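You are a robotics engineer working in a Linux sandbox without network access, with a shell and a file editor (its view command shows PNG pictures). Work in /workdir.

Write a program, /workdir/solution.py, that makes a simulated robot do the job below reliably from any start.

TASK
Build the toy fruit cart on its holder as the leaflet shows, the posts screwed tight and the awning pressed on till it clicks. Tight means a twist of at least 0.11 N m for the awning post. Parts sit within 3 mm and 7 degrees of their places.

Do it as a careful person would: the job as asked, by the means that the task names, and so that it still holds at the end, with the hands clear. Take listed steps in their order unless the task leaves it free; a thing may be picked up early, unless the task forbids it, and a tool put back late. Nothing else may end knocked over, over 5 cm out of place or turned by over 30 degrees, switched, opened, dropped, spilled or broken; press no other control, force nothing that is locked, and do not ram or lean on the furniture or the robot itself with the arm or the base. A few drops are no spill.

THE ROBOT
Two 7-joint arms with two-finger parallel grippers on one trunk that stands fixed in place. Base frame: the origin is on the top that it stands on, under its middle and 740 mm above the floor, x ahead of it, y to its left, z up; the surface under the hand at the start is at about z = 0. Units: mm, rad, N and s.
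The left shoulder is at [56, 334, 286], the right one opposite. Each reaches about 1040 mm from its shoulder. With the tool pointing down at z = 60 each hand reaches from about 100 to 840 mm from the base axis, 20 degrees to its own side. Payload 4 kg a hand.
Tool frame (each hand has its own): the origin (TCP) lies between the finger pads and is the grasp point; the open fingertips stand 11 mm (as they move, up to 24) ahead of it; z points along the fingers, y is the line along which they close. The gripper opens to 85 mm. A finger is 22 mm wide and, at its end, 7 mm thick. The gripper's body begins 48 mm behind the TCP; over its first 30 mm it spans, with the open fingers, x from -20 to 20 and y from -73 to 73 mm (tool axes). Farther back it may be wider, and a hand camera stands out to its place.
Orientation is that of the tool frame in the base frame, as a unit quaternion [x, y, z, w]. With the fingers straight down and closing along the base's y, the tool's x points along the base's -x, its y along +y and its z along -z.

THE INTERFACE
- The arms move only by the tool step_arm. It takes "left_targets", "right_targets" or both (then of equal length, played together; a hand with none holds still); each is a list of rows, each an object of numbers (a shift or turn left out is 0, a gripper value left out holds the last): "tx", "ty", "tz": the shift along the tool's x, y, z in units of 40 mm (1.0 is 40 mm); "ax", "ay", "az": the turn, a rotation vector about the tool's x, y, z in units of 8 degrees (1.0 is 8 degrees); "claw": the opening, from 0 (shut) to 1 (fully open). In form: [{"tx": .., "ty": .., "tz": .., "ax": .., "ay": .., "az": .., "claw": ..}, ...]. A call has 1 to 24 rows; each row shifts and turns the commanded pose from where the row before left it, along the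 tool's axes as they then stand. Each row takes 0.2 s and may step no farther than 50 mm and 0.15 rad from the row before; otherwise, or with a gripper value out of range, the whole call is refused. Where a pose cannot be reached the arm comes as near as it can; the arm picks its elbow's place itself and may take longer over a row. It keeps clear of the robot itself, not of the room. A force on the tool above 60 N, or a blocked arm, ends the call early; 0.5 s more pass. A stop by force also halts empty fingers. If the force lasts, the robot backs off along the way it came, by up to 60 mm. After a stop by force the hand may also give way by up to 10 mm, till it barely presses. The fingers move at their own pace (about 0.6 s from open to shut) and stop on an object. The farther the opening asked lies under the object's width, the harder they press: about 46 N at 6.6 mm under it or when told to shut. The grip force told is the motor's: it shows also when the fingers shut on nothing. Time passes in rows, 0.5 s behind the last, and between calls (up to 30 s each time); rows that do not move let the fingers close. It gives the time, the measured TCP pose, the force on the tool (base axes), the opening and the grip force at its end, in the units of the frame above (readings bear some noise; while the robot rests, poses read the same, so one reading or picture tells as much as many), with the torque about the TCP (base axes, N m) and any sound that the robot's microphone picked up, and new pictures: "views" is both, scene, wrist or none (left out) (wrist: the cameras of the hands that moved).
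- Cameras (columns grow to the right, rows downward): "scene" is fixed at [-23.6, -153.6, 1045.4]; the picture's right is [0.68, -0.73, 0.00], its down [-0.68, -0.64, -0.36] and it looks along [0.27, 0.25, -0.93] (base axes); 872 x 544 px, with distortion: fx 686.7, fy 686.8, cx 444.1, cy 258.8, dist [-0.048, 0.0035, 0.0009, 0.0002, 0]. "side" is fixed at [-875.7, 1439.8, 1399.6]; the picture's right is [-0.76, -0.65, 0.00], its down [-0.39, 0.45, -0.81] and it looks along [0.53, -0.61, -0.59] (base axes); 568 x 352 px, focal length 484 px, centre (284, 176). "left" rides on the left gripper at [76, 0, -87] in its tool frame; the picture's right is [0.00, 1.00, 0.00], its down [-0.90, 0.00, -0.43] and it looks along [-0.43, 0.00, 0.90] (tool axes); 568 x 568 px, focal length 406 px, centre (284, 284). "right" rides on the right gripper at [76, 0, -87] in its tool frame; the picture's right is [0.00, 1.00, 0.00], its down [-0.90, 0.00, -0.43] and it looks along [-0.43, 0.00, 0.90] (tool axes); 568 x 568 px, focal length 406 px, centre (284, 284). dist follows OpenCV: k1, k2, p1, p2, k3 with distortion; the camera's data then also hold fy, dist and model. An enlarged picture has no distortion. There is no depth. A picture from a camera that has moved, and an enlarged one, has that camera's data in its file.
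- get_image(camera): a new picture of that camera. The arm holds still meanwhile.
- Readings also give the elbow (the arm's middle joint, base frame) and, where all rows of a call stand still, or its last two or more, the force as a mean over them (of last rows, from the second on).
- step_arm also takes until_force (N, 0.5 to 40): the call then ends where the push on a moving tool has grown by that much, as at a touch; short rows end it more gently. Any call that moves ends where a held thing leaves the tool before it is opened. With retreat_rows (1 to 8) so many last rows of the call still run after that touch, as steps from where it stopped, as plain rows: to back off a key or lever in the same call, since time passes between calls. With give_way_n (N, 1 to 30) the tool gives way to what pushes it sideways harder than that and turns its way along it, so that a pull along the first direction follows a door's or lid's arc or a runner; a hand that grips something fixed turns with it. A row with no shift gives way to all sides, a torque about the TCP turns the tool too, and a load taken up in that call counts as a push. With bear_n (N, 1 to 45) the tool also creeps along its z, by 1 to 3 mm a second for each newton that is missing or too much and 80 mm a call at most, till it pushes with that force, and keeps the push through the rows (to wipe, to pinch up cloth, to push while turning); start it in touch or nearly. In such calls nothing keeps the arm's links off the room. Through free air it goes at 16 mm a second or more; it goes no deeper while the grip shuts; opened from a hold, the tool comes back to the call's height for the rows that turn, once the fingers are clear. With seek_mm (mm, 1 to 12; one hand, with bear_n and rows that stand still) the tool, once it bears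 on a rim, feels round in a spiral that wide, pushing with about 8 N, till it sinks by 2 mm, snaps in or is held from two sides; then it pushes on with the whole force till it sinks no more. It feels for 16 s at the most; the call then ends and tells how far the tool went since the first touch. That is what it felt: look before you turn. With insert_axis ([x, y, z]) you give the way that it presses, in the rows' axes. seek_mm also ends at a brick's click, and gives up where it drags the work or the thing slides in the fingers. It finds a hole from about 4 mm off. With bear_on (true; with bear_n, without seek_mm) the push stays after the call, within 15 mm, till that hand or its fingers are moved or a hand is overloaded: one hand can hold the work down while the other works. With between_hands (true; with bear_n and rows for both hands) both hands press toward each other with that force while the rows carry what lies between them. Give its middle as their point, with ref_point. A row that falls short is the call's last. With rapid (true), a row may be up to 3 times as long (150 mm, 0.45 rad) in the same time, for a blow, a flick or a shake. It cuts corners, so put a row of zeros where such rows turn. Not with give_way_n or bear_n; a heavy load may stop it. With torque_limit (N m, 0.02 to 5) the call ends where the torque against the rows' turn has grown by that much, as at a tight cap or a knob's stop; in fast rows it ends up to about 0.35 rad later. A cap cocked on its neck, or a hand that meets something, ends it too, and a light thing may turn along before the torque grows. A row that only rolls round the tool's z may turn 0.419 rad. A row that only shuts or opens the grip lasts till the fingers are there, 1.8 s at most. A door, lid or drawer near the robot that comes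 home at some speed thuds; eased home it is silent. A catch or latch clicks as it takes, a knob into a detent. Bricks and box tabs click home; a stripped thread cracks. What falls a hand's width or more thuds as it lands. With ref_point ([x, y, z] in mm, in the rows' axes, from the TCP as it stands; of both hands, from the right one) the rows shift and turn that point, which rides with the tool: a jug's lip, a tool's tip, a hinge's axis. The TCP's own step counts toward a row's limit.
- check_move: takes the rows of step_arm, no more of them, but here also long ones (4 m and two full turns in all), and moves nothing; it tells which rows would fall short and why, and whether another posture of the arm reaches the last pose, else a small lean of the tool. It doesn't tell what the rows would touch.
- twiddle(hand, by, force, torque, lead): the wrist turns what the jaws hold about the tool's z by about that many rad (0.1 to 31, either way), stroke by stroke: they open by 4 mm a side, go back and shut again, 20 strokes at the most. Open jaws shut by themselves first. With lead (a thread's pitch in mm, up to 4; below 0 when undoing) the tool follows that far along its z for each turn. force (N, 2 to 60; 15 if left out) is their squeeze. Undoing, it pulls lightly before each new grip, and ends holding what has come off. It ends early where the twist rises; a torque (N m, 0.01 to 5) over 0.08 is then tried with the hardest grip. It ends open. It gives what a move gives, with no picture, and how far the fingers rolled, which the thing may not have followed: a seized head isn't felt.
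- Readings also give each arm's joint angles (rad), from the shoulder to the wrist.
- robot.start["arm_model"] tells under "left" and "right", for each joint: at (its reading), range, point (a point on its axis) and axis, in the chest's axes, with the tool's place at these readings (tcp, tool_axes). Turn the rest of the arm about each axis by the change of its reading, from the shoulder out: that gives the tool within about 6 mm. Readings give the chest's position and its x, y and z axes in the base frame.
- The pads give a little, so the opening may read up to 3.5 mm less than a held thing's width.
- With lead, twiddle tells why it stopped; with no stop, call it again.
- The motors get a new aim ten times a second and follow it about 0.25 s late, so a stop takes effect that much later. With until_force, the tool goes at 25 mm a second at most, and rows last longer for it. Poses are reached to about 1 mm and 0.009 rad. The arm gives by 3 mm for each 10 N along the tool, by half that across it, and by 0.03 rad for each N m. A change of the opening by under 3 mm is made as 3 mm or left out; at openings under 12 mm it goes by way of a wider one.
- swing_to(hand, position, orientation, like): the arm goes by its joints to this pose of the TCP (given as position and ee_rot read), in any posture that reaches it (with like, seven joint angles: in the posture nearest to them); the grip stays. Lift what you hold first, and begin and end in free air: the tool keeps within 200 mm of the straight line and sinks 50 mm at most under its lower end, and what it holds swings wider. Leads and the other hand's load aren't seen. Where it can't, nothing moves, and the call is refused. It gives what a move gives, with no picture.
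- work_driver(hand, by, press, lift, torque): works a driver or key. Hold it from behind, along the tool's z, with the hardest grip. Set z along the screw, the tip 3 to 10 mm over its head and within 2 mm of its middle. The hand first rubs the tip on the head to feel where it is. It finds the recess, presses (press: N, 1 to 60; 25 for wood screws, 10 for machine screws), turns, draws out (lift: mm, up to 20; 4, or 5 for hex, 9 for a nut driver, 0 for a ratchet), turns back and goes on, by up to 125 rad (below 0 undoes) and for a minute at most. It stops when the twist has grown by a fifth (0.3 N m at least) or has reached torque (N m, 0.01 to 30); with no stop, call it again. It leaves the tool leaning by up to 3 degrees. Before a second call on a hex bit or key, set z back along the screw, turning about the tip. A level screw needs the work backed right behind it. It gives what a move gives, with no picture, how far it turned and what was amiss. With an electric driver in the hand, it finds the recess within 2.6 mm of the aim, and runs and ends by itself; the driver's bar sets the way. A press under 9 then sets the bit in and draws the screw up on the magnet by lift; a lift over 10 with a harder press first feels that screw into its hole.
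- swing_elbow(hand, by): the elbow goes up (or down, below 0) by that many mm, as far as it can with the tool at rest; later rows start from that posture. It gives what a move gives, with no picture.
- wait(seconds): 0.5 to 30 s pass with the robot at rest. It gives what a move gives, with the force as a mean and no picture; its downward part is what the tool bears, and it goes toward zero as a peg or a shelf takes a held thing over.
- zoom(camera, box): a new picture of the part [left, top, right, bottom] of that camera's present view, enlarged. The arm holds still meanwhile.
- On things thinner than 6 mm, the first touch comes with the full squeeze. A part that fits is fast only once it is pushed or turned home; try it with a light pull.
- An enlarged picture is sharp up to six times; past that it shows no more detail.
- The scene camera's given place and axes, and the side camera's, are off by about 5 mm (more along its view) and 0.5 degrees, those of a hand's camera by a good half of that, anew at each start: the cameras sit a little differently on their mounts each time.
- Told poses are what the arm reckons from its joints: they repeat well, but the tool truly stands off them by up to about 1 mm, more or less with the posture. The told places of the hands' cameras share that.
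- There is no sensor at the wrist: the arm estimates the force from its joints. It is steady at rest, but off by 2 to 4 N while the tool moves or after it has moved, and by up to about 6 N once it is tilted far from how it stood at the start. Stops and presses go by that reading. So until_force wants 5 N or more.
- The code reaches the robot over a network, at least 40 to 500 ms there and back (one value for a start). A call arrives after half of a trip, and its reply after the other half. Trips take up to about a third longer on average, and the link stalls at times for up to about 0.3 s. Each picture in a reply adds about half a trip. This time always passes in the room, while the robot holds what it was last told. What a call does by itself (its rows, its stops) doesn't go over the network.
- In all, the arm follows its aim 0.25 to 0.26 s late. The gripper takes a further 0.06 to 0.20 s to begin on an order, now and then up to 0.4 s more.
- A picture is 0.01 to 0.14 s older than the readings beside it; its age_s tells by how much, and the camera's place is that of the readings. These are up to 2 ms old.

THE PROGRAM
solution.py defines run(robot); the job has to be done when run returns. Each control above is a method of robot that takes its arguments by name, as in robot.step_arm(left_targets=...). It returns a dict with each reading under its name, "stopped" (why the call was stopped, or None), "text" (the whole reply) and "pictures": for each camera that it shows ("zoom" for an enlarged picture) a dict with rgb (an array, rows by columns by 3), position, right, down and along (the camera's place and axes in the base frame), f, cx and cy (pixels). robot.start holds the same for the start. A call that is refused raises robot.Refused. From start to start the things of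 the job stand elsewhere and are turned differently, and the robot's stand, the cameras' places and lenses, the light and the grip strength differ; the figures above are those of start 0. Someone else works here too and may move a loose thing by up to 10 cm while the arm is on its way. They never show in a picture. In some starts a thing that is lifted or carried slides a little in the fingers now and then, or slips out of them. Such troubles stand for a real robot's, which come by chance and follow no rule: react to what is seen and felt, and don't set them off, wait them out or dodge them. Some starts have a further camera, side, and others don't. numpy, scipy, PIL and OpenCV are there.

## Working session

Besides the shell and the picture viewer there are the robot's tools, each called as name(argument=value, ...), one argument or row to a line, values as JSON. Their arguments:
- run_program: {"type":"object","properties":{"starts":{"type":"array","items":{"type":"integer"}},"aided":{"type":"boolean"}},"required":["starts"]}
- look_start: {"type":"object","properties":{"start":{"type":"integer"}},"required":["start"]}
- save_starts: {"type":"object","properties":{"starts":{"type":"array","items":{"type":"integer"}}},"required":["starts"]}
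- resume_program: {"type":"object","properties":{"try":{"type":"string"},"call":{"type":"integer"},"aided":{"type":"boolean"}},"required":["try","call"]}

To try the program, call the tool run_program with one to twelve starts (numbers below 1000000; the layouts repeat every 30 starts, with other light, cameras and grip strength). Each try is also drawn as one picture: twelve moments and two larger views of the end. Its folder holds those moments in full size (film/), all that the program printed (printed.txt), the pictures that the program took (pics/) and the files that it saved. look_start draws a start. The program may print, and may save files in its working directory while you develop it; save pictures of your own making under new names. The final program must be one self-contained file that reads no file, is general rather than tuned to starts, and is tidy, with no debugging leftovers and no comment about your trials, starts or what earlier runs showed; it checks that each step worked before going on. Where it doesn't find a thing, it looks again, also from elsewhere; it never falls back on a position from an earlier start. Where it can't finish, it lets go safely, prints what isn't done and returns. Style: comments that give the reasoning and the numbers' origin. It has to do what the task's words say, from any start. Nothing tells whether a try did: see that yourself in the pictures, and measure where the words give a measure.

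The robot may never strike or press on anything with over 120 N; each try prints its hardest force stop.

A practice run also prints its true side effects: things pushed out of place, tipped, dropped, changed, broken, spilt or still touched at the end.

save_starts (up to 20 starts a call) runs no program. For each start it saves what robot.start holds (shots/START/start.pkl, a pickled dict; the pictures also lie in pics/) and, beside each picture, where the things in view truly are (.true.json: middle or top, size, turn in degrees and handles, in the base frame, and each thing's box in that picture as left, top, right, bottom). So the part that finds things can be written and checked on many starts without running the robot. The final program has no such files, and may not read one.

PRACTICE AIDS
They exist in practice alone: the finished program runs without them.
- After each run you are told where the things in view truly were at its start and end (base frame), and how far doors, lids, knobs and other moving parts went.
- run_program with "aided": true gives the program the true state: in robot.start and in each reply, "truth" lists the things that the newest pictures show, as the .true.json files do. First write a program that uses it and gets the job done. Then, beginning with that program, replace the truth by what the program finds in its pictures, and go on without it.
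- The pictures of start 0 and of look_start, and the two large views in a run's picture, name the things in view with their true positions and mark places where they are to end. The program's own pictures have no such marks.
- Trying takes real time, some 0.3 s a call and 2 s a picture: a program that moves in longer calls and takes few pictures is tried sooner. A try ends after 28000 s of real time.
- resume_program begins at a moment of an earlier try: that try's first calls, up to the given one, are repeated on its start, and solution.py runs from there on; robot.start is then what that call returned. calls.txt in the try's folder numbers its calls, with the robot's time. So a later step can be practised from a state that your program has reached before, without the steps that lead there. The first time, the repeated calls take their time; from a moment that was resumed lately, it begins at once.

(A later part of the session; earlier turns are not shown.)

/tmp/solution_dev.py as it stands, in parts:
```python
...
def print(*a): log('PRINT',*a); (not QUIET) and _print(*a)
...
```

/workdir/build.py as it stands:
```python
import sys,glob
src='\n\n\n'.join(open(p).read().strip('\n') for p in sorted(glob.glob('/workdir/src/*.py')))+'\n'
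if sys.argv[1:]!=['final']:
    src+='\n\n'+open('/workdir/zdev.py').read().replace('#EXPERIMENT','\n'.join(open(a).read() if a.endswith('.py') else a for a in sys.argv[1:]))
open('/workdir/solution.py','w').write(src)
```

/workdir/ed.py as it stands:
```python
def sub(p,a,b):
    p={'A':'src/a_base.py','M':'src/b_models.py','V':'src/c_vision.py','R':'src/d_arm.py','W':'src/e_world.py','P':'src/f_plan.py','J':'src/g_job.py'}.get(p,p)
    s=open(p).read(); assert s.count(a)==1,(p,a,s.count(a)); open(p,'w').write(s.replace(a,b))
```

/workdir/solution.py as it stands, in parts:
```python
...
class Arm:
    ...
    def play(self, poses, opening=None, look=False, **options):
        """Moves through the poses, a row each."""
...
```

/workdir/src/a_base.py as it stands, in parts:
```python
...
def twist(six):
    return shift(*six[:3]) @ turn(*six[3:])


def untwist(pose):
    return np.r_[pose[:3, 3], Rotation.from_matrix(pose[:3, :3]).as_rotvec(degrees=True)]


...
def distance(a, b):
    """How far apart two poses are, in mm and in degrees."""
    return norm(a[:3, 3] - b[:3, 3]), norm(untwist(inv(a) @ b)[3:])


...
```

run_program(
  starts=[324,325,326,327,328,329,330,331,332,333,334,335],
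)

```text
start 324: the program ran to its end; ended at 882 s after 273 calls; force stops 0; side effects: none; picture: runs/056_start324/film.png
truly, at the start (base frame, mm): cart chassis middle [239.0, 340.0, 21.0], turned -89.0 degrees; wheel set middle [221.0, 159.0, 25.0], turned 96.0 degrees; wheel set middle [347.0, 434.0, 25.0], turned 118.0 degrees; pull handle middle [246.0, -34.0, 8.0], turned -110.0 degrees; cart deck middle [443.0, 0.0, 5.0], turned -102.0 degrees; purple fruit punnet middle [280.0, -243.0, 15.0], turned -23.0 degrees; orange fruit punnet middle [588.0, -356.0, 15.0], turned -38.0 degrees; green fruit punnet middle [344.0, -158.0, 15.0], turned -135.0 degrees; fruit sign middle [388.0, 208.0, 25.0], turned -91.0 degrees; awning post middle [406.0, -181.0, 55.0], turned -75.0 degrees; awning post middle [336.0, -387.0, 55.0], turned -79.0 degrees; striped awning middle [582.0, -202.0, 18.0], turned -80.0 degrees; sign rest middle [388.0, 208.0, 7.0], turned -91.0 degrees; leaflet middle [619.0, 170.0, 133.0], turned -90.0 degrees; wheel rest middle [425.0, 330.0, 15.0], turned -90.0 degrees
truly, at the end (base frame, mm): cart chassis middle [345.0, 30.0, 37.0], turned -90.0 degrees; wheel set middle [345.0, 80.0, 30.0], turned -90.0 degrees; wheel set middle [344.0, -20.0, 30.0], turned 90.0 degrees; pull handle middle [344.0, 143.0, 28.0], turned -90.0 degrees; cart deck middle [345.0, 31.0, 42.0], turned -90.0 degrees; purple fruit punnet middle [346.0, 74.0, 57.0], turned 90.0 degrees; orange fruit punnet middle [345.0, 31.0, 57.0], turned 90.0 degrees; green fruit punnet middle [344.0, -14.0, 57.0], turned 90.0 degrees; fruit sign middle [345.0, 30.0, 170.0], turned -91.0 degrees; awning post middle [345.0, 110.0, 97.0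], turned -163.0 degrees; awning post middle [344.0, -50.0, 97.0], turned -174.0 degrees; striped awning middle [345.0, 30.0, 145.0], turned 90.0 degrees
The cart is built.

start 325: the program ran to its end; ended at 943 s after 292 calls; force stops 0; side effects: none; picture: runs/056_start325/film.png
truly, at the start (base frame, mm): cart chassis middle [206.0, 377.0, 21.0], turned -83.0 degrees; wheel set middle [393.0, 374.0, 25.0], turned 95.0 degrees; wheel set middle [176.0, 18.0, 25.0], turned -101.0 degrees; pull handle middle [20.0, 135.0, 8.0], turned 108.0 degrees; cart deck middle [390.0, -2.0, 5.0], turned -100.0 degrees; purple fruit punnet middle [281.0, -194.0, 15.0], turned 145.0 degrees; orange fruit punnet middle [207.0, -136.0, 15.0], turned -131.0 degrees; green fruit punnet middle [280.0, -275.0, 15.0], turned 10.0 degrees; fruit sign middle [347.0, 153.0, 25.0], turned -109.0 degrees; awning post middle [356.0, -248.0, 55.0], turned -70.0 degrees; awning post middle [361.0, -369.0, 55.0], turned -90.0 degrees; striped awning middle [474.0, -287.0, 18.0], turned -100.0 degrees; leaflet middle [562.0, 119.0, 133.0], turned -91.0 degrees; wheel rest middle [401.0, 311.0, 15.0], turned -79.0 degrees; taped carton middle [600.0, 470.0, 55.0], turned -88.0 degrees; sign rest middle [347.0, 153.0, 7.0], turned -109.0 degrees
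truly, at the end (base frame, mm): cart chassis middle [295.0, -20.0, 37.0], turned -90.0 degrees; wheel set middle [296.0, -69.0, 31.0], turned 90.0 degrees; wheel set middle [295.0, 31.0, 31.0], turned 90.0 degrees; pull handle middle [294.0, 93.0, 28.0], turned -91.0 degrees; cart deck middle [295.0, -20.0, 42.0], turned 90.0 degrees; purple fruit punnet middle [294.0, 24.0, 57.0], turned -90.0 degrees; orange fruit punnet middle [295.0, -20.0, 57.0], turned 90.0 degrees; green fruit punnet middle [294.0, -64.0, 57.0], turned 90.0 degrees; fruit sign middle [295.0, -20.0, 170.0], turned -90.0 degrees; awning post middle [294.0, 60.0, 97.0], turned -157.0 degrees; awning post middle [295.0, -100.0, 97.0], turned -170.0 degrees; striped awning middle [295.0, -20.0, 145.0], turned 90.0 degrees
The cart is built.

start 326: the program ran to its end; ended at 1035 s after 302 calls; force stops 0; side effects: none; picture: runs/056_start326/film.png
truly, at the start (base frame, mm): cart chassis middle [144.0, 69.0, 21.0], turned 117.0 degrees; wheel set middle [245.0, 297.0, 25.0], turned -117.0 degrees; wheel set middle [221.0, -43.0, 25.0], turned 180.0 degrees; pull handle middle [247.0, -149.0, 8.0], turned 97.0 degrees; cart deck middle [448.0, -119.0, 5.0], turned -101.0 degrees; purple fruit punnet middle [340.0, -238.0, 15.0], turned -37.0 degrees; orange fruit punnet middle [259.0, -263.0, 15.0], turned -84.0 degrees; green fruit punnet middle [317.0, -473.0, 15.0], turned -13.0 degrees; fruit sign middle [413.0, 98.0, 25.0], turned -68.0 degrees; awning post middle [528.0, -288.0, 55.0], turned -89.0 degrees; awning post middle [413.0, -502.0, 55.0], turned -125.0 degrees; striped awning middle [629.0, -343.0, 18.0], turned 75.0 degrees; leaflet middle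 [614.0, 46.0, 133.0], turned -91.0 degrees; sign rest middle [413.0, 98.0, 7.0], turned -68.0 degrees; wheel rest middle [425.0, 230.0, 15.0], turned -90.0 degrees
truly, at the end (base frame, mm): cart chassis middle [345.0, -70.0, 37.0], turned -90.0 degrees; wheel set middle [346.0, -20.0, 30.0], turned -90.0 degrees; wheel set middle [345.0, -119.0, 30.0], turned 90.0 degrees; pull handle middle [345.0, 43.0, 28.0], turned -91.0 degrees; cart deck middle [345.0, -69.0, 42.0], turned 90.0 degrees; purple fruit punnet middle [345.0, -25.0, 57.0], turned -90.0 degrees; orange fruit punnet middle [345.0, -70.0, 57.0], turned -90.0 degrees; green fruit punnet middle [345.0, -113.0, 57.0], turned -90.0 degrees; fruit sign middle [345.0, -70.0, 170.0], turned -90.0 degrees; awning post middle [345.0, 10.0, 97.0], turned -174.0 degrees; awning post middle [345.0, -150.0, 97.0], turned 148.0 degrees; striped awning middle [345.0, -70.0, 145.0], turned -90.0 degrees
Trouble: row 1 steps farther than a row can; nothing moved
The cart is built.

start 327: the program ran to its end; ended at 1235 s after 364 calls; force stops 0; side effects: none; picture: runs/056_start327/film.png
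truly, at the start (base frame, mm): cart chassis middle [172.0, 404.0, 21.0], turned 104.0 degrees; wheel set middle [159.0, 210.0, 25.0], turned 29.0 degrees; wheel set middle [305.0, 410.0, 26.0], turned -96.0 degrees; pull handle middle [116.0, 28.0, 8.0], turned 113.0 degrees; cart deck middle [374.0, 89.0, 5.0], turned -90.0 degrees; purple fruit punnet middle [178.0, -314.0, 15.0], turned 91.0 degrees; orange fruit punnet middle [356.0, -304.0, 15.0], turned 12.0 degrees; green fruit punnet middle [54.0, -203.0, 15.0], turned -13.0 degrees; fruit sign middle [317.0, 302.0, 25.0], turned -74.0 degrees; awning post middle [229.0, -197.0, 55.0], turned -100.0 degrees; awning post middle [324.0, -150.0, 55.0], turned -101.0 degrees; striped awning middle [498.0, -163.0, 18.0], turned 39.0 degrees; leaflet middle [519.0, 270.0, 133.0], turned -90.0 degrees; sign rest middle [317.0, 302.0, 7.0], turned -74.0 degrees; wheel rest middle [308.0, 446.0, 15.0], turned -96.0 degrees
truly, at the end (base frame, mm): cart chassis middle [245.0, 130.0, 37.0], turned -90.0 degrees; wheel set middle [244.0, 79.0, 30.0], turned 90.0 degrees; wheel set middle [246.0, 179.0, 30.0], turned -90.0 degrees; pull handle middle [246.0, 243.0, 28.0], turned -92.0 degrees; cart deck middle [245.0, 130.0, 42.0], turned 90.0 degrees; purple fruit punnet middle [245.0, 173.0, 57.0], turned -90.0 degrees; orange fruit punnet middle [246.0, 130.0, 57.0], turned 90.0 degrees; green fruit punnet middle [245.0, 86.0, 57.0], turned -90.0 degrees; fruit sign middle [245.0, 129.0, 170.0], turned -90.0 degrees; awning post middle [245.0, 50.0, 97.0], turned -29.0 degrees; awning post middle [245.0, 210.0, 97.0], turned 173.0 degrees; striped awning middle [245.0, 130.0, 145.0], turned -90.0 degrees
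The cart is built.

start 328: the program ran to its end; ended at 1029 s after 324 calls; force stops 0; side effects: none; picture: runs/056_start328/film.png
truly, at the start (base frame, mm): cart chassis middle [315.0, 220.0, 21.0], turned -86.0 degrees; wheel set middle [414.0, 328.0, 25.0], turned 39.0 degrees; wheel set middle [371.0, 44.0, 27.0], turned -75.0 degrees; pull handle middle [191.0, 159.0, 8.0], turned -145.0 degrees; cart deck middle [439.0, -135.0, 5.0], turned -99.0 degrees; purple fruit punnet middle [645.0, -207.0, 15.0], turned 14.0 degrees; orange fruit punnet middle [263.0, -10.0, 15.0], turned 90.0 degrees; green fruit punnet middle [299.0, -359.0, 15.0], turned 79.0 degrees; fruit sign middle [462.0, 51.0, 25.0], turned -105.0 degrees; awning post middle [331.0, -267.0, 55.0], turned -68.0 degrees; awning post middle [481.0, -473.0, 55.0], turned -86.0 degrees; striped awning middle [500.0, -340.0, 18.0], turned -90.0 degrees; wheel rest middle [428.0, 219.0, 15.0], turned -73.0 degrees; leaflet middle [619.0, 70.0, 133.0], turned -90.0 degrees; sign rest middle [462.0, 51.0, 7.0], turned -105.0 degrees; taped carton middle [650.0, 420.0, 55.0], turned -88.0 degrees
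truly, at the end (base frame, mm): cart chassis middle [345.0, -70.0, 37.0], turned -90.0 degrees; wheel set middle [346.0, -120.0, 30.0], turned 90.0 degrees; wheel set middle [346.0, -20.0, 30.0], turned 90.0 degrees; pull handle middle [345.0, 43.0, 28.0], turned -91.0 degrees; cart deck middle [345.0, -69.0, 42.0], turned -90.0 degrees; purple fruit punnet middle [346.0, -26.0, 57.0], turned 90.0 degrees; orange fruit punnet middle [345.0, -69.0, 57.0], turned -90.0 degrees; green fruit punnet middle [346.0, -113.0, 57.0], turned 90.0 degrees; fruit sign middle [345.0, -70.0, 170.0], turned -90.0 degrees; awning post middle [345.0, 10.0, 97.0], turned -8.0 degrees; awning post middle [345.0, -150.0, 97.0], turned -169.0 degrees; striped awning middle [345.0, -70.0, 145.0], turned 90.0 degrees
The cart is built.

start 329: the program ran to its end; ended at 912 s after 272 calls; force stops 0; side effects: none; picture: runs/056_start329/film.png
truly, at the start (base frame, mm): cart chassis middle [224.0, 400.0, 21.0], turned 178.0 degrees; wheel set middle [486.0, 467.0, 25.0], turned 77.0 degrees; wheel set middle [342.0, 137.0, 27.0], turned -167.0 degrees; pull handle middle [220.0, 123.0, 8.0], turned 3.0 degrees; cart deck middle [431.0, 28.0, 5.0], turned -91.0 degrees; purple fruit punnet middle [332.0, -243.0, 15.0], turned 112.0 degrees; orange fruit punnet middle [413.0, -413.0, 15.0], turned -105.0 degrees; green fruit punnet middle [255.0, -100.0, 15.0], turned -59.0 degrees; fruit sign middle [450.0, 174.0, 25.0], turned -84.0 degrees; awning post middle [418.0, -270.0, 55.0], turned -115.0 degrees; awning post middle [387.0, -326.0, 55.0], turned -87.0 degrees; striped awning middle [519.0, -161.0, 18.0], turned -178.0 degrees; leaflet middle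 [619.0, 170.0, 133.0], turned -90.0 degrees; sign rest middle [450.0, 174.0, 7.0], turned -84.0 degrees; wheel rest middle [425.0, 330.0, 15.0], turned -90.0 degrees
truly, at the end (base frame, mm): cart chassis middle [345.0, 31.0, 37.0], turned -90.0 degrees; wheel set middle [344.0, 80.0, 30.0], turned -90.0 degrees; wheel set middle [345.0, -19.0, 30.0], turned -90.0 degrees; pull handle middle [343.0, 144.0, 28.0], turned -88.0 degrees; cart deck middle [345.0, 31.0, 42.0], turned 90.0 degrees; purple fruit punnet middle [345.0, 76.0, 57.0], turned -90.0 degrees; orange fruit punnet middle [345.0, 32.0, 57.0], turned -90.0 degrees; green fruit punnet middle [344.0, -13.0, 57.0], turned -90.0 degrees; fruit sign middle [345.0, 31.0, 170.0], turned -90.0 degrees; awning post middle [345.0, 111.0, 97.0], turned 159.0 degrees; awning post middle [345.0, -49.0, 97.0], turned 171.0 degrees; striped awning middle [345.0, 31.0, 145.0], turned 90.0 degrees
The cart is built.

start 330: the program ran to its end; ended at 982 s after 286 calls; force stops 0; side effects: none; picture: runs/056_start330/film.png
truly, at the start (base frame, mm): cart chassis middle [228.0, 403.0, 21.0], turned -174.0 degrees; wheel set middle [283.0, 280.0, 25.0], turned 54.0 degrees; wheel set middle [43.0, 156.0, 25.0], turned 93.0 degrees; pull handle middle [187.0, 94.0, 8.0], turned 107.0 degrees; cart deck middle [432.0, 80.0, 5.0], turned -96.0 degrees; purple fruit punnet middle [331.0, -336.0, 15.0], turned -38.0 degrees; orange fruit punnet middle [181.0, -25.0, 15.0], turned -55.0 degrees; green fruit punnet middle [92.0, -95.0, 15.0], turned -32.0 degrees; fruit sign middle [422.0, 265.0, 25.0], turned -101.0 degrees; awning post middle [508.0, -259.0, 55.0], turned -105.0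 degrees; awning post middle [438.0, -332.0, 55.0], turned -93.0 degrees; striped awning middle [506.0, -148.0, 18.0], turned -10.0 degrees; wheel rest middle [425.0, 380.0, 15.0], turned -90.0 degrees; taped carton middle [650.0, 570.0, 55.0], turned -88.0 degrees; leaflet middle [616.0, 213.0, 133.0], turned -91.0 degrees; sign rest middle [422.0, 265.0, 7.0], turned -101.0 degrees
truly, at the end (base frame, mm): cart chassis middle [345.0, 80.0, 37.0], turned -90.0 degrees; wheel set middle [346.0, 129.0, 30.0], turned -90.0 degrees; wheel set middle [345.0, 29.0, 30.0], turned -90.0 degrees; pull handle middle [345.0, 193.0, 28.0], turned -91.0 degrees; cart deck middle [345.0, 79.0, 42.0], turned 90.0 degrees; purple fruit punnet middle [345.0, 124.0, 57.0], turned 90.0 degrees; orange fruit punnet middle [345.0, 79.0, 57.0], turned -90.0 degrees; green fruit punnet middle [345.0, 35.0, 57.0], turned -90.0 degrees; fruit sign middle [345.0, 79.0, 170.0], turned -90.0 degrees; awning post middle [345.0, 0.0, 97.0], turned -6.0 degrees; awning post middle [345.0, 160.0, 97.0], turned -5.0 degrees; striped awning middle [345.0, 80.0, 145.0], turned 90.0 degrees
Trouble: the fingers closed to 0.0 mm on the orange
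The cart is built.

start 331: the program ran to its end; ended at 964 s after 272 calls; force stops 0; side effects: none; picture: runs/056_start331/film.png
truly, at the start (base frame, mm): cart chassis middle [265.0, 375.0, 21.0], turned 103.0 degrees; wheel set middle [441.0, 437.0, 25.0], turned -48.0 degrees; wheel set middle [266.0, 188.0, 25.0], turned -133.0 degrees; pull handle middle [128.0, 39.0, 8.0], turned 121.0 degrees; cart deck middle [393.0, -38.0, 5.0], turned -93.0 degrees; purple fruit punnet middle [375.0, -198.0, 15.0], turned -16.0 degrees; orange fruit punnet middle [96.0, -175.0, 15.0], turned 95.0 degrees; green fruit punnet middle [216.0, -250.0, 15.0], turned -158.0 degrees; fruit sign middle [408.0, 110.0, 25.0], turned -107.0 degrees; awning post middle [280.0, -389.0, 55.0], turned -97.0 degrees; awning post middle [240.0, -338.0, 55.0], turned -95.0 degrees; striped awning middle [507.0, -316.0, 18.0], turned -14.0 degrees; leaflet middle [569.0, 120.0, 133.0], turned -90.0 degrees; sign rest middle [408.0, 110.0, 7.0], turned -107.0 degrees; wheel rest middle [375.0, 280.0, 15.0], turned -90.0 degrees
truly, at the end (base frame, mm): cart chassis middle [295.0, -20.0, 37.0], turned -90.0 degrees; wheel set middle [296.0, -70.0, 30.0], turned -90.0 degrees; wheel set middle [296.0, 30.0, 30.0], turned 90.0 degrees; pull handle middle [296.0, 93.0, 28.0], turned -92.0 degrees; cart deck middle [295.0, -20.0, 42.0], turned -90.0 degrees; purple fruit punnet middle [295.0, 24.0, 57.0], turned 89.0 degrees; orange fruit punnet middle [296.0, -20.0, 57.0], turned 90.0 degrees; green fruit punnet middle [295.0, -65.0, 57.0], turned -90.0 degrees; fruit sign middle [295.0, -20.0, 170.0], turned -90.0 degrees; awning post middle [295.0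, -100.0, 97.0], turned -102.0 degrees; awning post middle [295.0, 60.0, 97.0], turned 62.0 degrees; striped awning middle [295.0, -20.0, 145.0], turned 90.0 degrees
The cart is built.

start 332: the program ran to its end; ended at 948 s after 304 calls; force stops 0; side effects: none; picture: runs/056_start332/film.png
truly, at the start (base frame, mm): cart chassis middle [207.0, 241.0, 21.0], turned 76.0 degrees; wheel set middle [335.0, 215.0, 25.0], turned -50.0 degrees; wheel set middle [320.0, 361.0, 25.0], turned -65.0 degrees; pull handle middle [251.0, -96.0, 8.0], turned -160.0 degrees; cart deck middle [441.0, 9.0, 5.0], turned -82.0 degrees; purple fruit punnet middle [539.0, -305.0, 15.0], turned -78.0 degrees; orange fruit punnet middle [171.0, -1.0, 15.0], turned 112.0 degrees; green fruit punnet middle [381.0, -412.0, 15.0], turned -176.0 degrees; fruit sign middle [453.0, 189.0, 25.0], turned -100.0 degrees; awning post middle [307.0, -300.0, 55.0], turned -94.0 degrees; awning post middle [374.0, -287.0, 55.0], turned -62.0 degrees; striped awning middle [566.0, -177.0, 18.0], turned -15.0 degrees; leaflet middle [615.0, 126.0, 133.0], turned -89.0 degrees; sign rest middle [453.0, 189.0, 7.0], turned -100.0 degrees; wheel rest middle [425.0, 330.0, 15.0], turned -90.0 degrees
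truly, at the end (base frame, mm): cart chassis middle [345.0, 30.0, 37.0], turned -90.0 degrees; wheel set middle [346.0, 80.0, 30.0], turned 90.0 degrees; wheel set middle [344.0, -20.0, 30.0], turned -90.0 degrees; pull handle middle [345.0, 143.0, 28.0], turned -91.0 degrees; cart deck middle [344.0, 30.0, 42.0], turned -90.0 degrees; purple fruit punnet middle [344.0, 74.0, 57.0], turned 90.0 degrees; orange fruit punnet middle [344.0, 30.0, 57.0], turned -90.0 degrees; green fruit punnet middle [345.0, -14.0, 57.0], turned -90.0 degrees; fruit sign middle [344.0, 30.0, 170.0], turned 90.0 degrees; awning post middle [345.0, -50.0, 97.0], turned 148.0 degrees; awning post middle [344.0, 110.0, 97.0], turned -3.0 degrees; striped awning middle [345.0, 30.0, 145.0], turned 90.0 degrees
Trouble: the fingers slid to a narrower part of the orange
The cart is built.

start 333: the program ran to its end; ended at 1086 s after 321 calls; force stops 0; side effects: none; picture: runs/056_start333/film.png
truly, at the start (base frame, mm): cart chassis middle [307.0, 242.0, 21.0], turned -88.0 degrees; wheel set middle [459.0, 249.0, 26.0], turned -93.0 degrees; wheel set middle [420.0, 373.0, 25.0], turned 105.0 degrees; pull handle middle [243.0, 55.0, 8.0], turned 83.0 degrees; cart deck middle [459.0, -172.0, 5.0], turned -87.0 degrees; purple fruit punnet middle [316.0, -492.0, 15.0], turned 80.0 degrees; orange fruit punnet middle [183.0, -236.0, 15.0], turned -147.0 degrees; green fruit punnet middle [263.0, -373.0, 15.0], turned 12.0 degrees; fruit sign middle [382.0, 153.0, 25.0], turned -83.0 degrees; awning post middle [360.0, -329.0, 55.0], turned -70.0 degrees; awning post middle [433.0, -448.0, 55.0], turned -103.0 degrees; striped awning middle [597.0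, -376.0, 18.0], turned -13.0 degrees; leaflet middle [618.0, 39.0, 133.0], turned -91.0 degrees; wheel rest middle [458.0, 213.0, 15.0], turned -93.0 degrees; sign rest middle [382.0, 153.0, 7.0], turned -83.0 degrees; taped carton middle [650.0, 420.0, 55.0], turned -88.0 degrees
truly, at the end (base frame, mm): cart chassis middle [345.0, -70.0, 37.0], turned -91.0 degrees; wheel set middle [345.0, -119.0, 30.0], turned 89.0 degrees; wheel set middle [346.0, -20.0, 30.0], turned -91.0 degrees; pull handle middle [346.0, 44.0, 28.0], turned -90.0 degrees; cart deck middle [345.0, -70.0, 42.0], turned -91.0 degrees; purple fruit punnet middle [346.0, -25.0, 57.0], turned 89.0 degrees; orange fruit punnet middle [345.0, -69.0, 57.0], turned 89.0 degrees; green fruit punnet middle [344.0, -114.0, 57.0], turned -91.0 degrees; fruit sign middle [345.0, -69.0, 170.0], turned -91.0 degrees; awning post middle [344.0, -150.0, 97.0], turned -166.0 degrees; awning post middle [346.0, 10.0, 97.0], turned -7.0 degrees; striped awning middle [345.0, -70.0, 145.0], turned 89.0 degrees
The cart is built.

start 334: the program ran to its end; ended at 1051 s after 339 calls; force stops 0; side effects: none; picture: runs/056_start334/film.png
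truly, at the start (base frame, mm): cart chassis middle [237.0, 315.0, 21.0], turned 109.0 degrees; wheel set middle [421.0, 339.0, 26.0], turned -86.0 degrees; wheel set middle [363.0, 141.0, 27.0], turned -15.0 degrees; pull handle middle [251.0, 166.0, 8.0], turned -160.0 degrees; cart deck middle [456.0, 25.0, 5.0], turned -87.0 degrees; purple fruit punnet middle [525.0, -414.0, 15.0], turned -91.0 degrees; orange fruit punnet middle [219.0, -236.0, 15.0], turned -9.0 degrees; green fruit punnet middle [270.0, -67.0, 15.0], turned -79.0 degrees; fruit sign middle [450.0, 177.0, 25.0], turned -87.0 degrees; awning post middle [453.0, -288.0, 55.0], turned -112.0 degrees; awning post middle [362.0, -335.0, 55.0], turned -101.0 degrees; striped awning middle [594.0, -220.0, 18.0], turned -22.0 degrees; leaflet middle [614.0, 170.0, 133.0], turned -91.0 degrees; sign rest middle [450.0, 177.0, 7.0], turned -87.0 degrees; wheel rest middle [424.0, 303.0, 15.0], turned -86.0 degrees; taped carton middle [650.0, 520.0, 55.0], turned -88.0 degrees
truly, at the end (base frame, mm): cart chassis middle [345.0, 30.0, 37.0], turned -89.0 degrees; wheel set middle [346.0, -20.0, 30.0], turned -89.0 degrees; wheel set middle [345.0, 80.0, 30.0], turned 90.0 degrees; pull handle middle [344.0, 143.0, 28.0], turned -91.0 degrees; cart deck middle [345.0, 31.0, 42.0], turned 91.0 degrees; purple fruit punnet middle [345.0, 75.0, 57.0], turned 91.0 degrees; orange fruit punnet middle [346.0, 30.0, 57.0], turned -89.0 degrees; green fruit punnet middle [346.0, -14.0, 57.0], turned 91.0 degrees; fruit sign middle [346.0, 30.0, 170.0], turned -89.0 degrees; awning post middle [344.0, 110.0, 97.0], turned -57.0 degrees; awning post middle [346.0, -50.0, 97.0], turned 171.0 degrees; striped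 awning middle [345.0, 30.0, 145.0], turned 91.0 degrees
The cart is built.

start 335: the program ran to its end; ended at 1091 s after 312 calls; force stops 0; side effects: none; picture: runs/056_start335/film.png
truly, at the start (base frame, mm): cart chassis middle [245.0, 260.0, 21.0], turned 135.0 degrees; wheel set middle [460.0, 423.0, 25.0], turned -111.0 degrees; wheel set middle [297.0, 59.0, 25.0], turned 61.0 degrees; pull handle middle [119.0, 130.0, 8.0], turned -176.0 degrees; cart deck middle [401.0, -123.0, 5.0], turned -95.0 degrees; purple fruit punnet middle [188.0, -391.0, 15.0], turned 10.0 degrees; orange fruit punnet middle [48.0, -158.0, 15.0], turned 71.0 degrees; green fruit punnet middle [209.0, -222.0, 15.0], turned -28.0 degrees; fruit sign middle [413.0, 115.0, 25.0], turned -97.0 degrees; awning post middle [430.0, -363.0, 55.0], turned -79.0 degrees; awning post middle [344.0, -447.0, 55.0], turned -54.0 degrees; striped awning middle [582.0, -229.0, 18.0], turned -77.0 degrees; leaflet middle [569.0, 120.0, 133.0], turned -90.0 degrees; sign rest middle [413.0, 115.0, 7.0], turned -97.0 degrees; wheel rest middle [375.0, 280.0, 15.0], turned -90.0 degrees; taped carton middle [600.0, 470.0, 55.0], turned -88.0 degrees
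truly, at the end (base frame, mm): cart chassis middle [295.0, -20.0, 37.0], turned -90.0 degrees; wheel set middle [295.0, -70.0, 30.0], turned -89.0 degrees; wheel set middle [296.0, 30.0, 30.0], turned 90.0 degrees; pull handle middle [296.0, 93.0, 28.0], turned -93.0 degrees; cart deck middle [295.0, -21.0, 42.0], turned 91.0 degrees; purple fruit punnet middle [294.0, 23.0, 57.0], turned 91.0 degrees; orange fruit punnet middle [295.0, -20.0, 57.0], turned -89.0 degrees; green fruit punnet middle [296.0, -65.0, 57.0], turned -89.0 degrees; fruit sign middle [295.0, -20.0, 170.0], turned -91.0 degrees; awning post middle [295.0, 60.0, 97.0], turned 18.0 degrees; awning post middle [295.0, -100.0, 97.0], turned -136.0 degrees; striped awning middle [295.0, -20.0, 145.0], turned 90.0 degrees
Trouble: the wheels slipped out of the fingers
Trouble: the chassis slipped out of the fingers
The cart is built.
```

```bash
cd /workdir && ls runs/056_start326 runs/056_start326/film; grep -n -i -B6 -A4 "refus" runs/056_start326/calls.txt | cut -c1-160 | head -30; for s in 324 325 326 327 328 329 330 331 332 333 334 335; do echo $s: $(cat runs/056_start$s/printed.txt | tr '\n' '|'); done
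```

```text
runs/056_start326:
calls.txt
film
film.png
pics
printed.txt
solution.py

runs/056_start326/film:
00_0s.png
01_29s.png
02_79s.png
03_112s.png
04_159s.png
05_203s.png
06_295s.png
07_367s.png
08_549s.png
09_730s.png
10_953s.png
11_1035s.png
324: The cart is built.|
325: The cart is built.|
326: Trouble: row 1 steps farther than a row can; nothing moved|The cart is built.|
327: The cart is built.|
328: The cart is built.|
329: The cart is built.|
330: Trouble: the fingers closed to 0.0 mm on the orange|The cart is built.|
331: The cart is built.|
332: Trouble: the fingers slid to a narrower part of the orange|The cart is built.|
333: The cart is built.|
334: The cart is built.|
335: Trouble: the wheels slipped out of the fingers|Trouble: the chassis slipped out of the fingers|The cart is built.|
```

View /workdir/runs/056_start335/film.png

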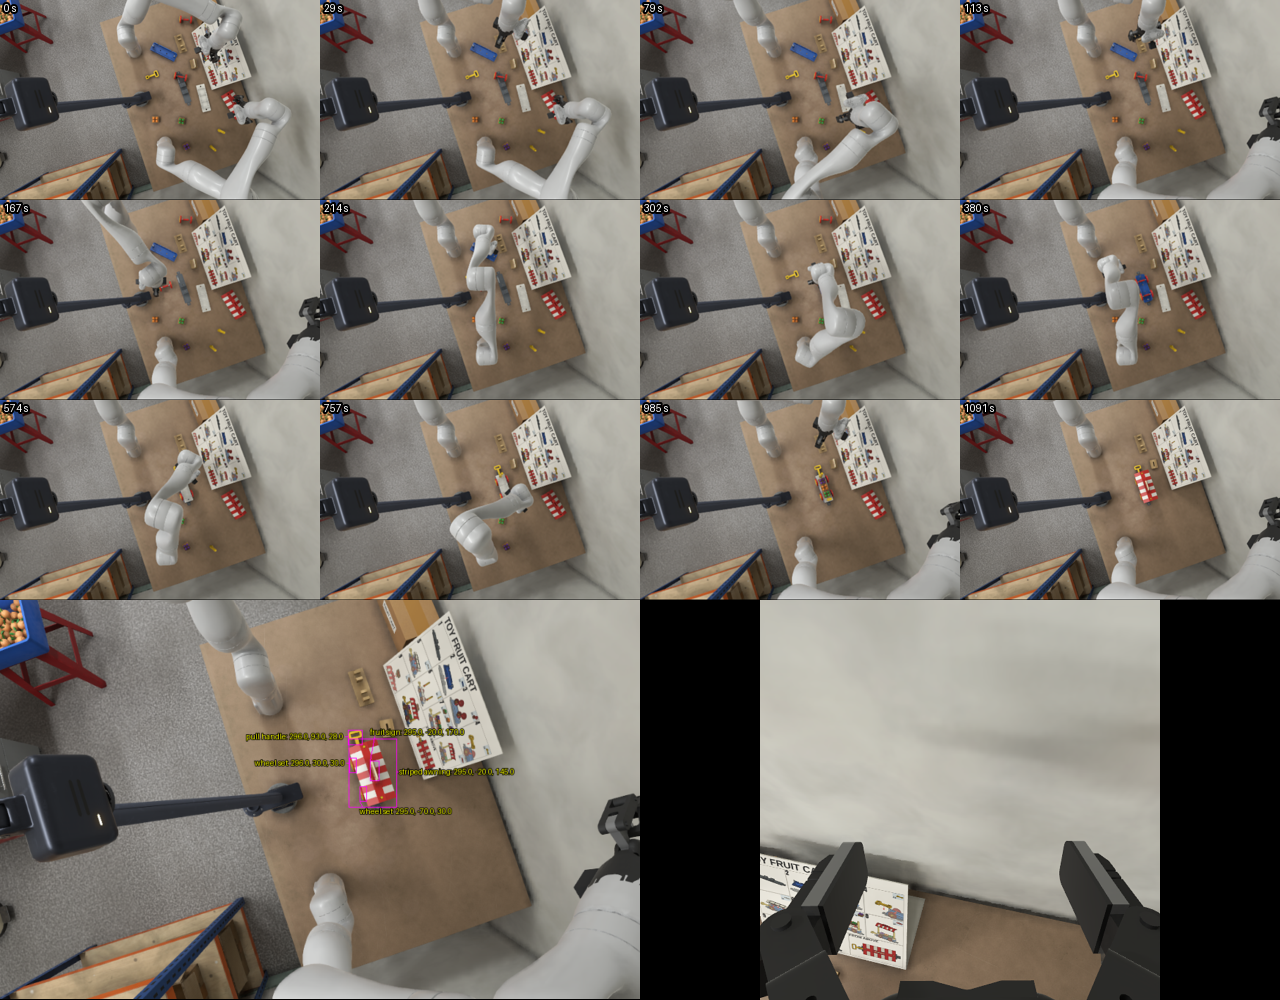

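```bash
cd /workdir && sed -n 45,75p solution.py && python3 - <<'EOF'
from ed import sub
sub('R','''        """Moves through the poses, a row each."""
''','''        """Moves through the poses, a row each, or more where a row's 50 mm and 0.15 rad would not do."""
        poses = [pose for a, b in zip([self.aim] + poses, poses) for pose in between(a, b, 48, 8.4)]
''')
sub('R','''        mm, degrees = distance(self.aim, goal)
        count, way = math.ceil(max(mm / step, degrees / 4, 1e-3)), untwist(inv(self.aim) @ goal)
        return self.play([self.aim @ twist(way * (k + 1) / count) for k in range(count)], **options)
''','''        return self.play(between(self.aim, goal, step, 4), **options)
''')
EOF
grep -n "def distance" -A6 src/a_base.py
```

```text
    return np.r_[pose[:3, 3], Rotation.from_matrix(pose[:3, :3]).as_rotvec(degrees=True)]


def lifted(pose, by):
    return shift(z=by) @ pose


def distance(a, b):
    """How far apart two poses are, in mm and in degrees."""
    return norm(a[:3, 3] - b[:3, 3]), norm(untwist(inv(a) @ b)[3:])


def carry(pose, points):
    return np.asarray(points, float) @ pose[:3, :3].T + pose[:3, 3]


def unit(vectors):
    return vectors / np.maximum(norm(vectors, axis=-1, keepdims=True), 1e-9)


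def heading(pose):
    return math.degrees(math.atan2(pose[1, 0], pose[0, 0]))


def angle_between(a, b):
    return math.degrees(math.acos(np.clip(np.dot(unit(np.asarray(a)), unit(np.asarray(b))), -1, 1)))


def tilt(pose):
    return angle_between(pose[:3, 2], (0, 0, 1))

52:def distance(a, b):
53-    """How far apart two poses are, in mm and in degrees."""
54-    return norm(a[:3, 3] - b[:3, 3]), norm(untwist(inv(a) @ b)[3:])
55-
56-
57-def carry(pose, points):
58-    return np.asarray(points, float) @ pose[:3, :3].T + pose[:3, 3]
```

```bash
cd /workdir && python3 - <<'EOF'
from ed import sub
sub('A','''def carry(pose, points):
''','''def between(start, goal, mm, degrees):
    """Poses on the straight way from start to goal, in steps of at most so many mm and degrees."""
    count = math.ceil(max(*np.divide(distance(start, goal), (mm, degrees)), 1e-3))
    way = untwist(inv(start) @ goal)
    return [start @ twist(way * (k + 1) / count) for k in range(count)]


def carry(pose, points):
''')
EOF
python3 build.py final && python3 - <<'EOF'
import runpy, numpy as np
m=runpy.run_path('solution.py')
rng=np.random.default_rng(0); worst=np.zeros(2); err=0
for _ in range(500):
    a=m['twist'](rng.normal(0,60,6)); b=a@m['twist'](rng.normal(0,rng.choice([0,1,10,40]),6))
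    ps=m['between'](a,b,48,8.4)
    worst=np.maximum(worst,np.max([m['distance'](p,q) for p,q in zip([a]+ps,ps)],0)); err=max(err,np.abs(ps[-1]-b).max())
print(worst,err)
EOF
awk 'length>120{print FILENAME": "FNR}' solution.py; diff final_v1.py solution.py; cp solution.py final_v2.py
```

```text
[31.60962928  8.39512431] 4.263256414560601e-14
56a57,63
> def between(start, goal, mm, degrees):
>     """Poses on the straight way from start to goal, in steps of at most so many mm and degrees."""
>     count = math.ceil(max(*np.divide(distance(start, goal), (mm, degrees)), 1e-3))
>     way = untwist(inv(start) @ goal)
>     return [start @ twist(way * (k + 1) / count) for k in range(count)]
> 
> 
1006c1013,1014
<         """Moves through the poses, a row each."""
---
>         """Moves through the poses, a row each, or more where a row's 50 mm and 0.15 rad would not do."""
>         poses = [pose for a, b in zip([self.aim] + poses, poses) for pose in between(a, b, 48, 8.4)]
1029,1031c1037
<         mm, degrees = distance(self.aim, goal)
<         count, way = math.ceil(max(mm / step, degrees / 4, 1e-3)), untwist(inv(self.aim) @ goal)
<         return self.play([self.aim @ twist(way * (k + 1) / count) for k in range(count)], **options)
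---
>         return self.play(between(self.aim, goal, step, 4), **options)
```

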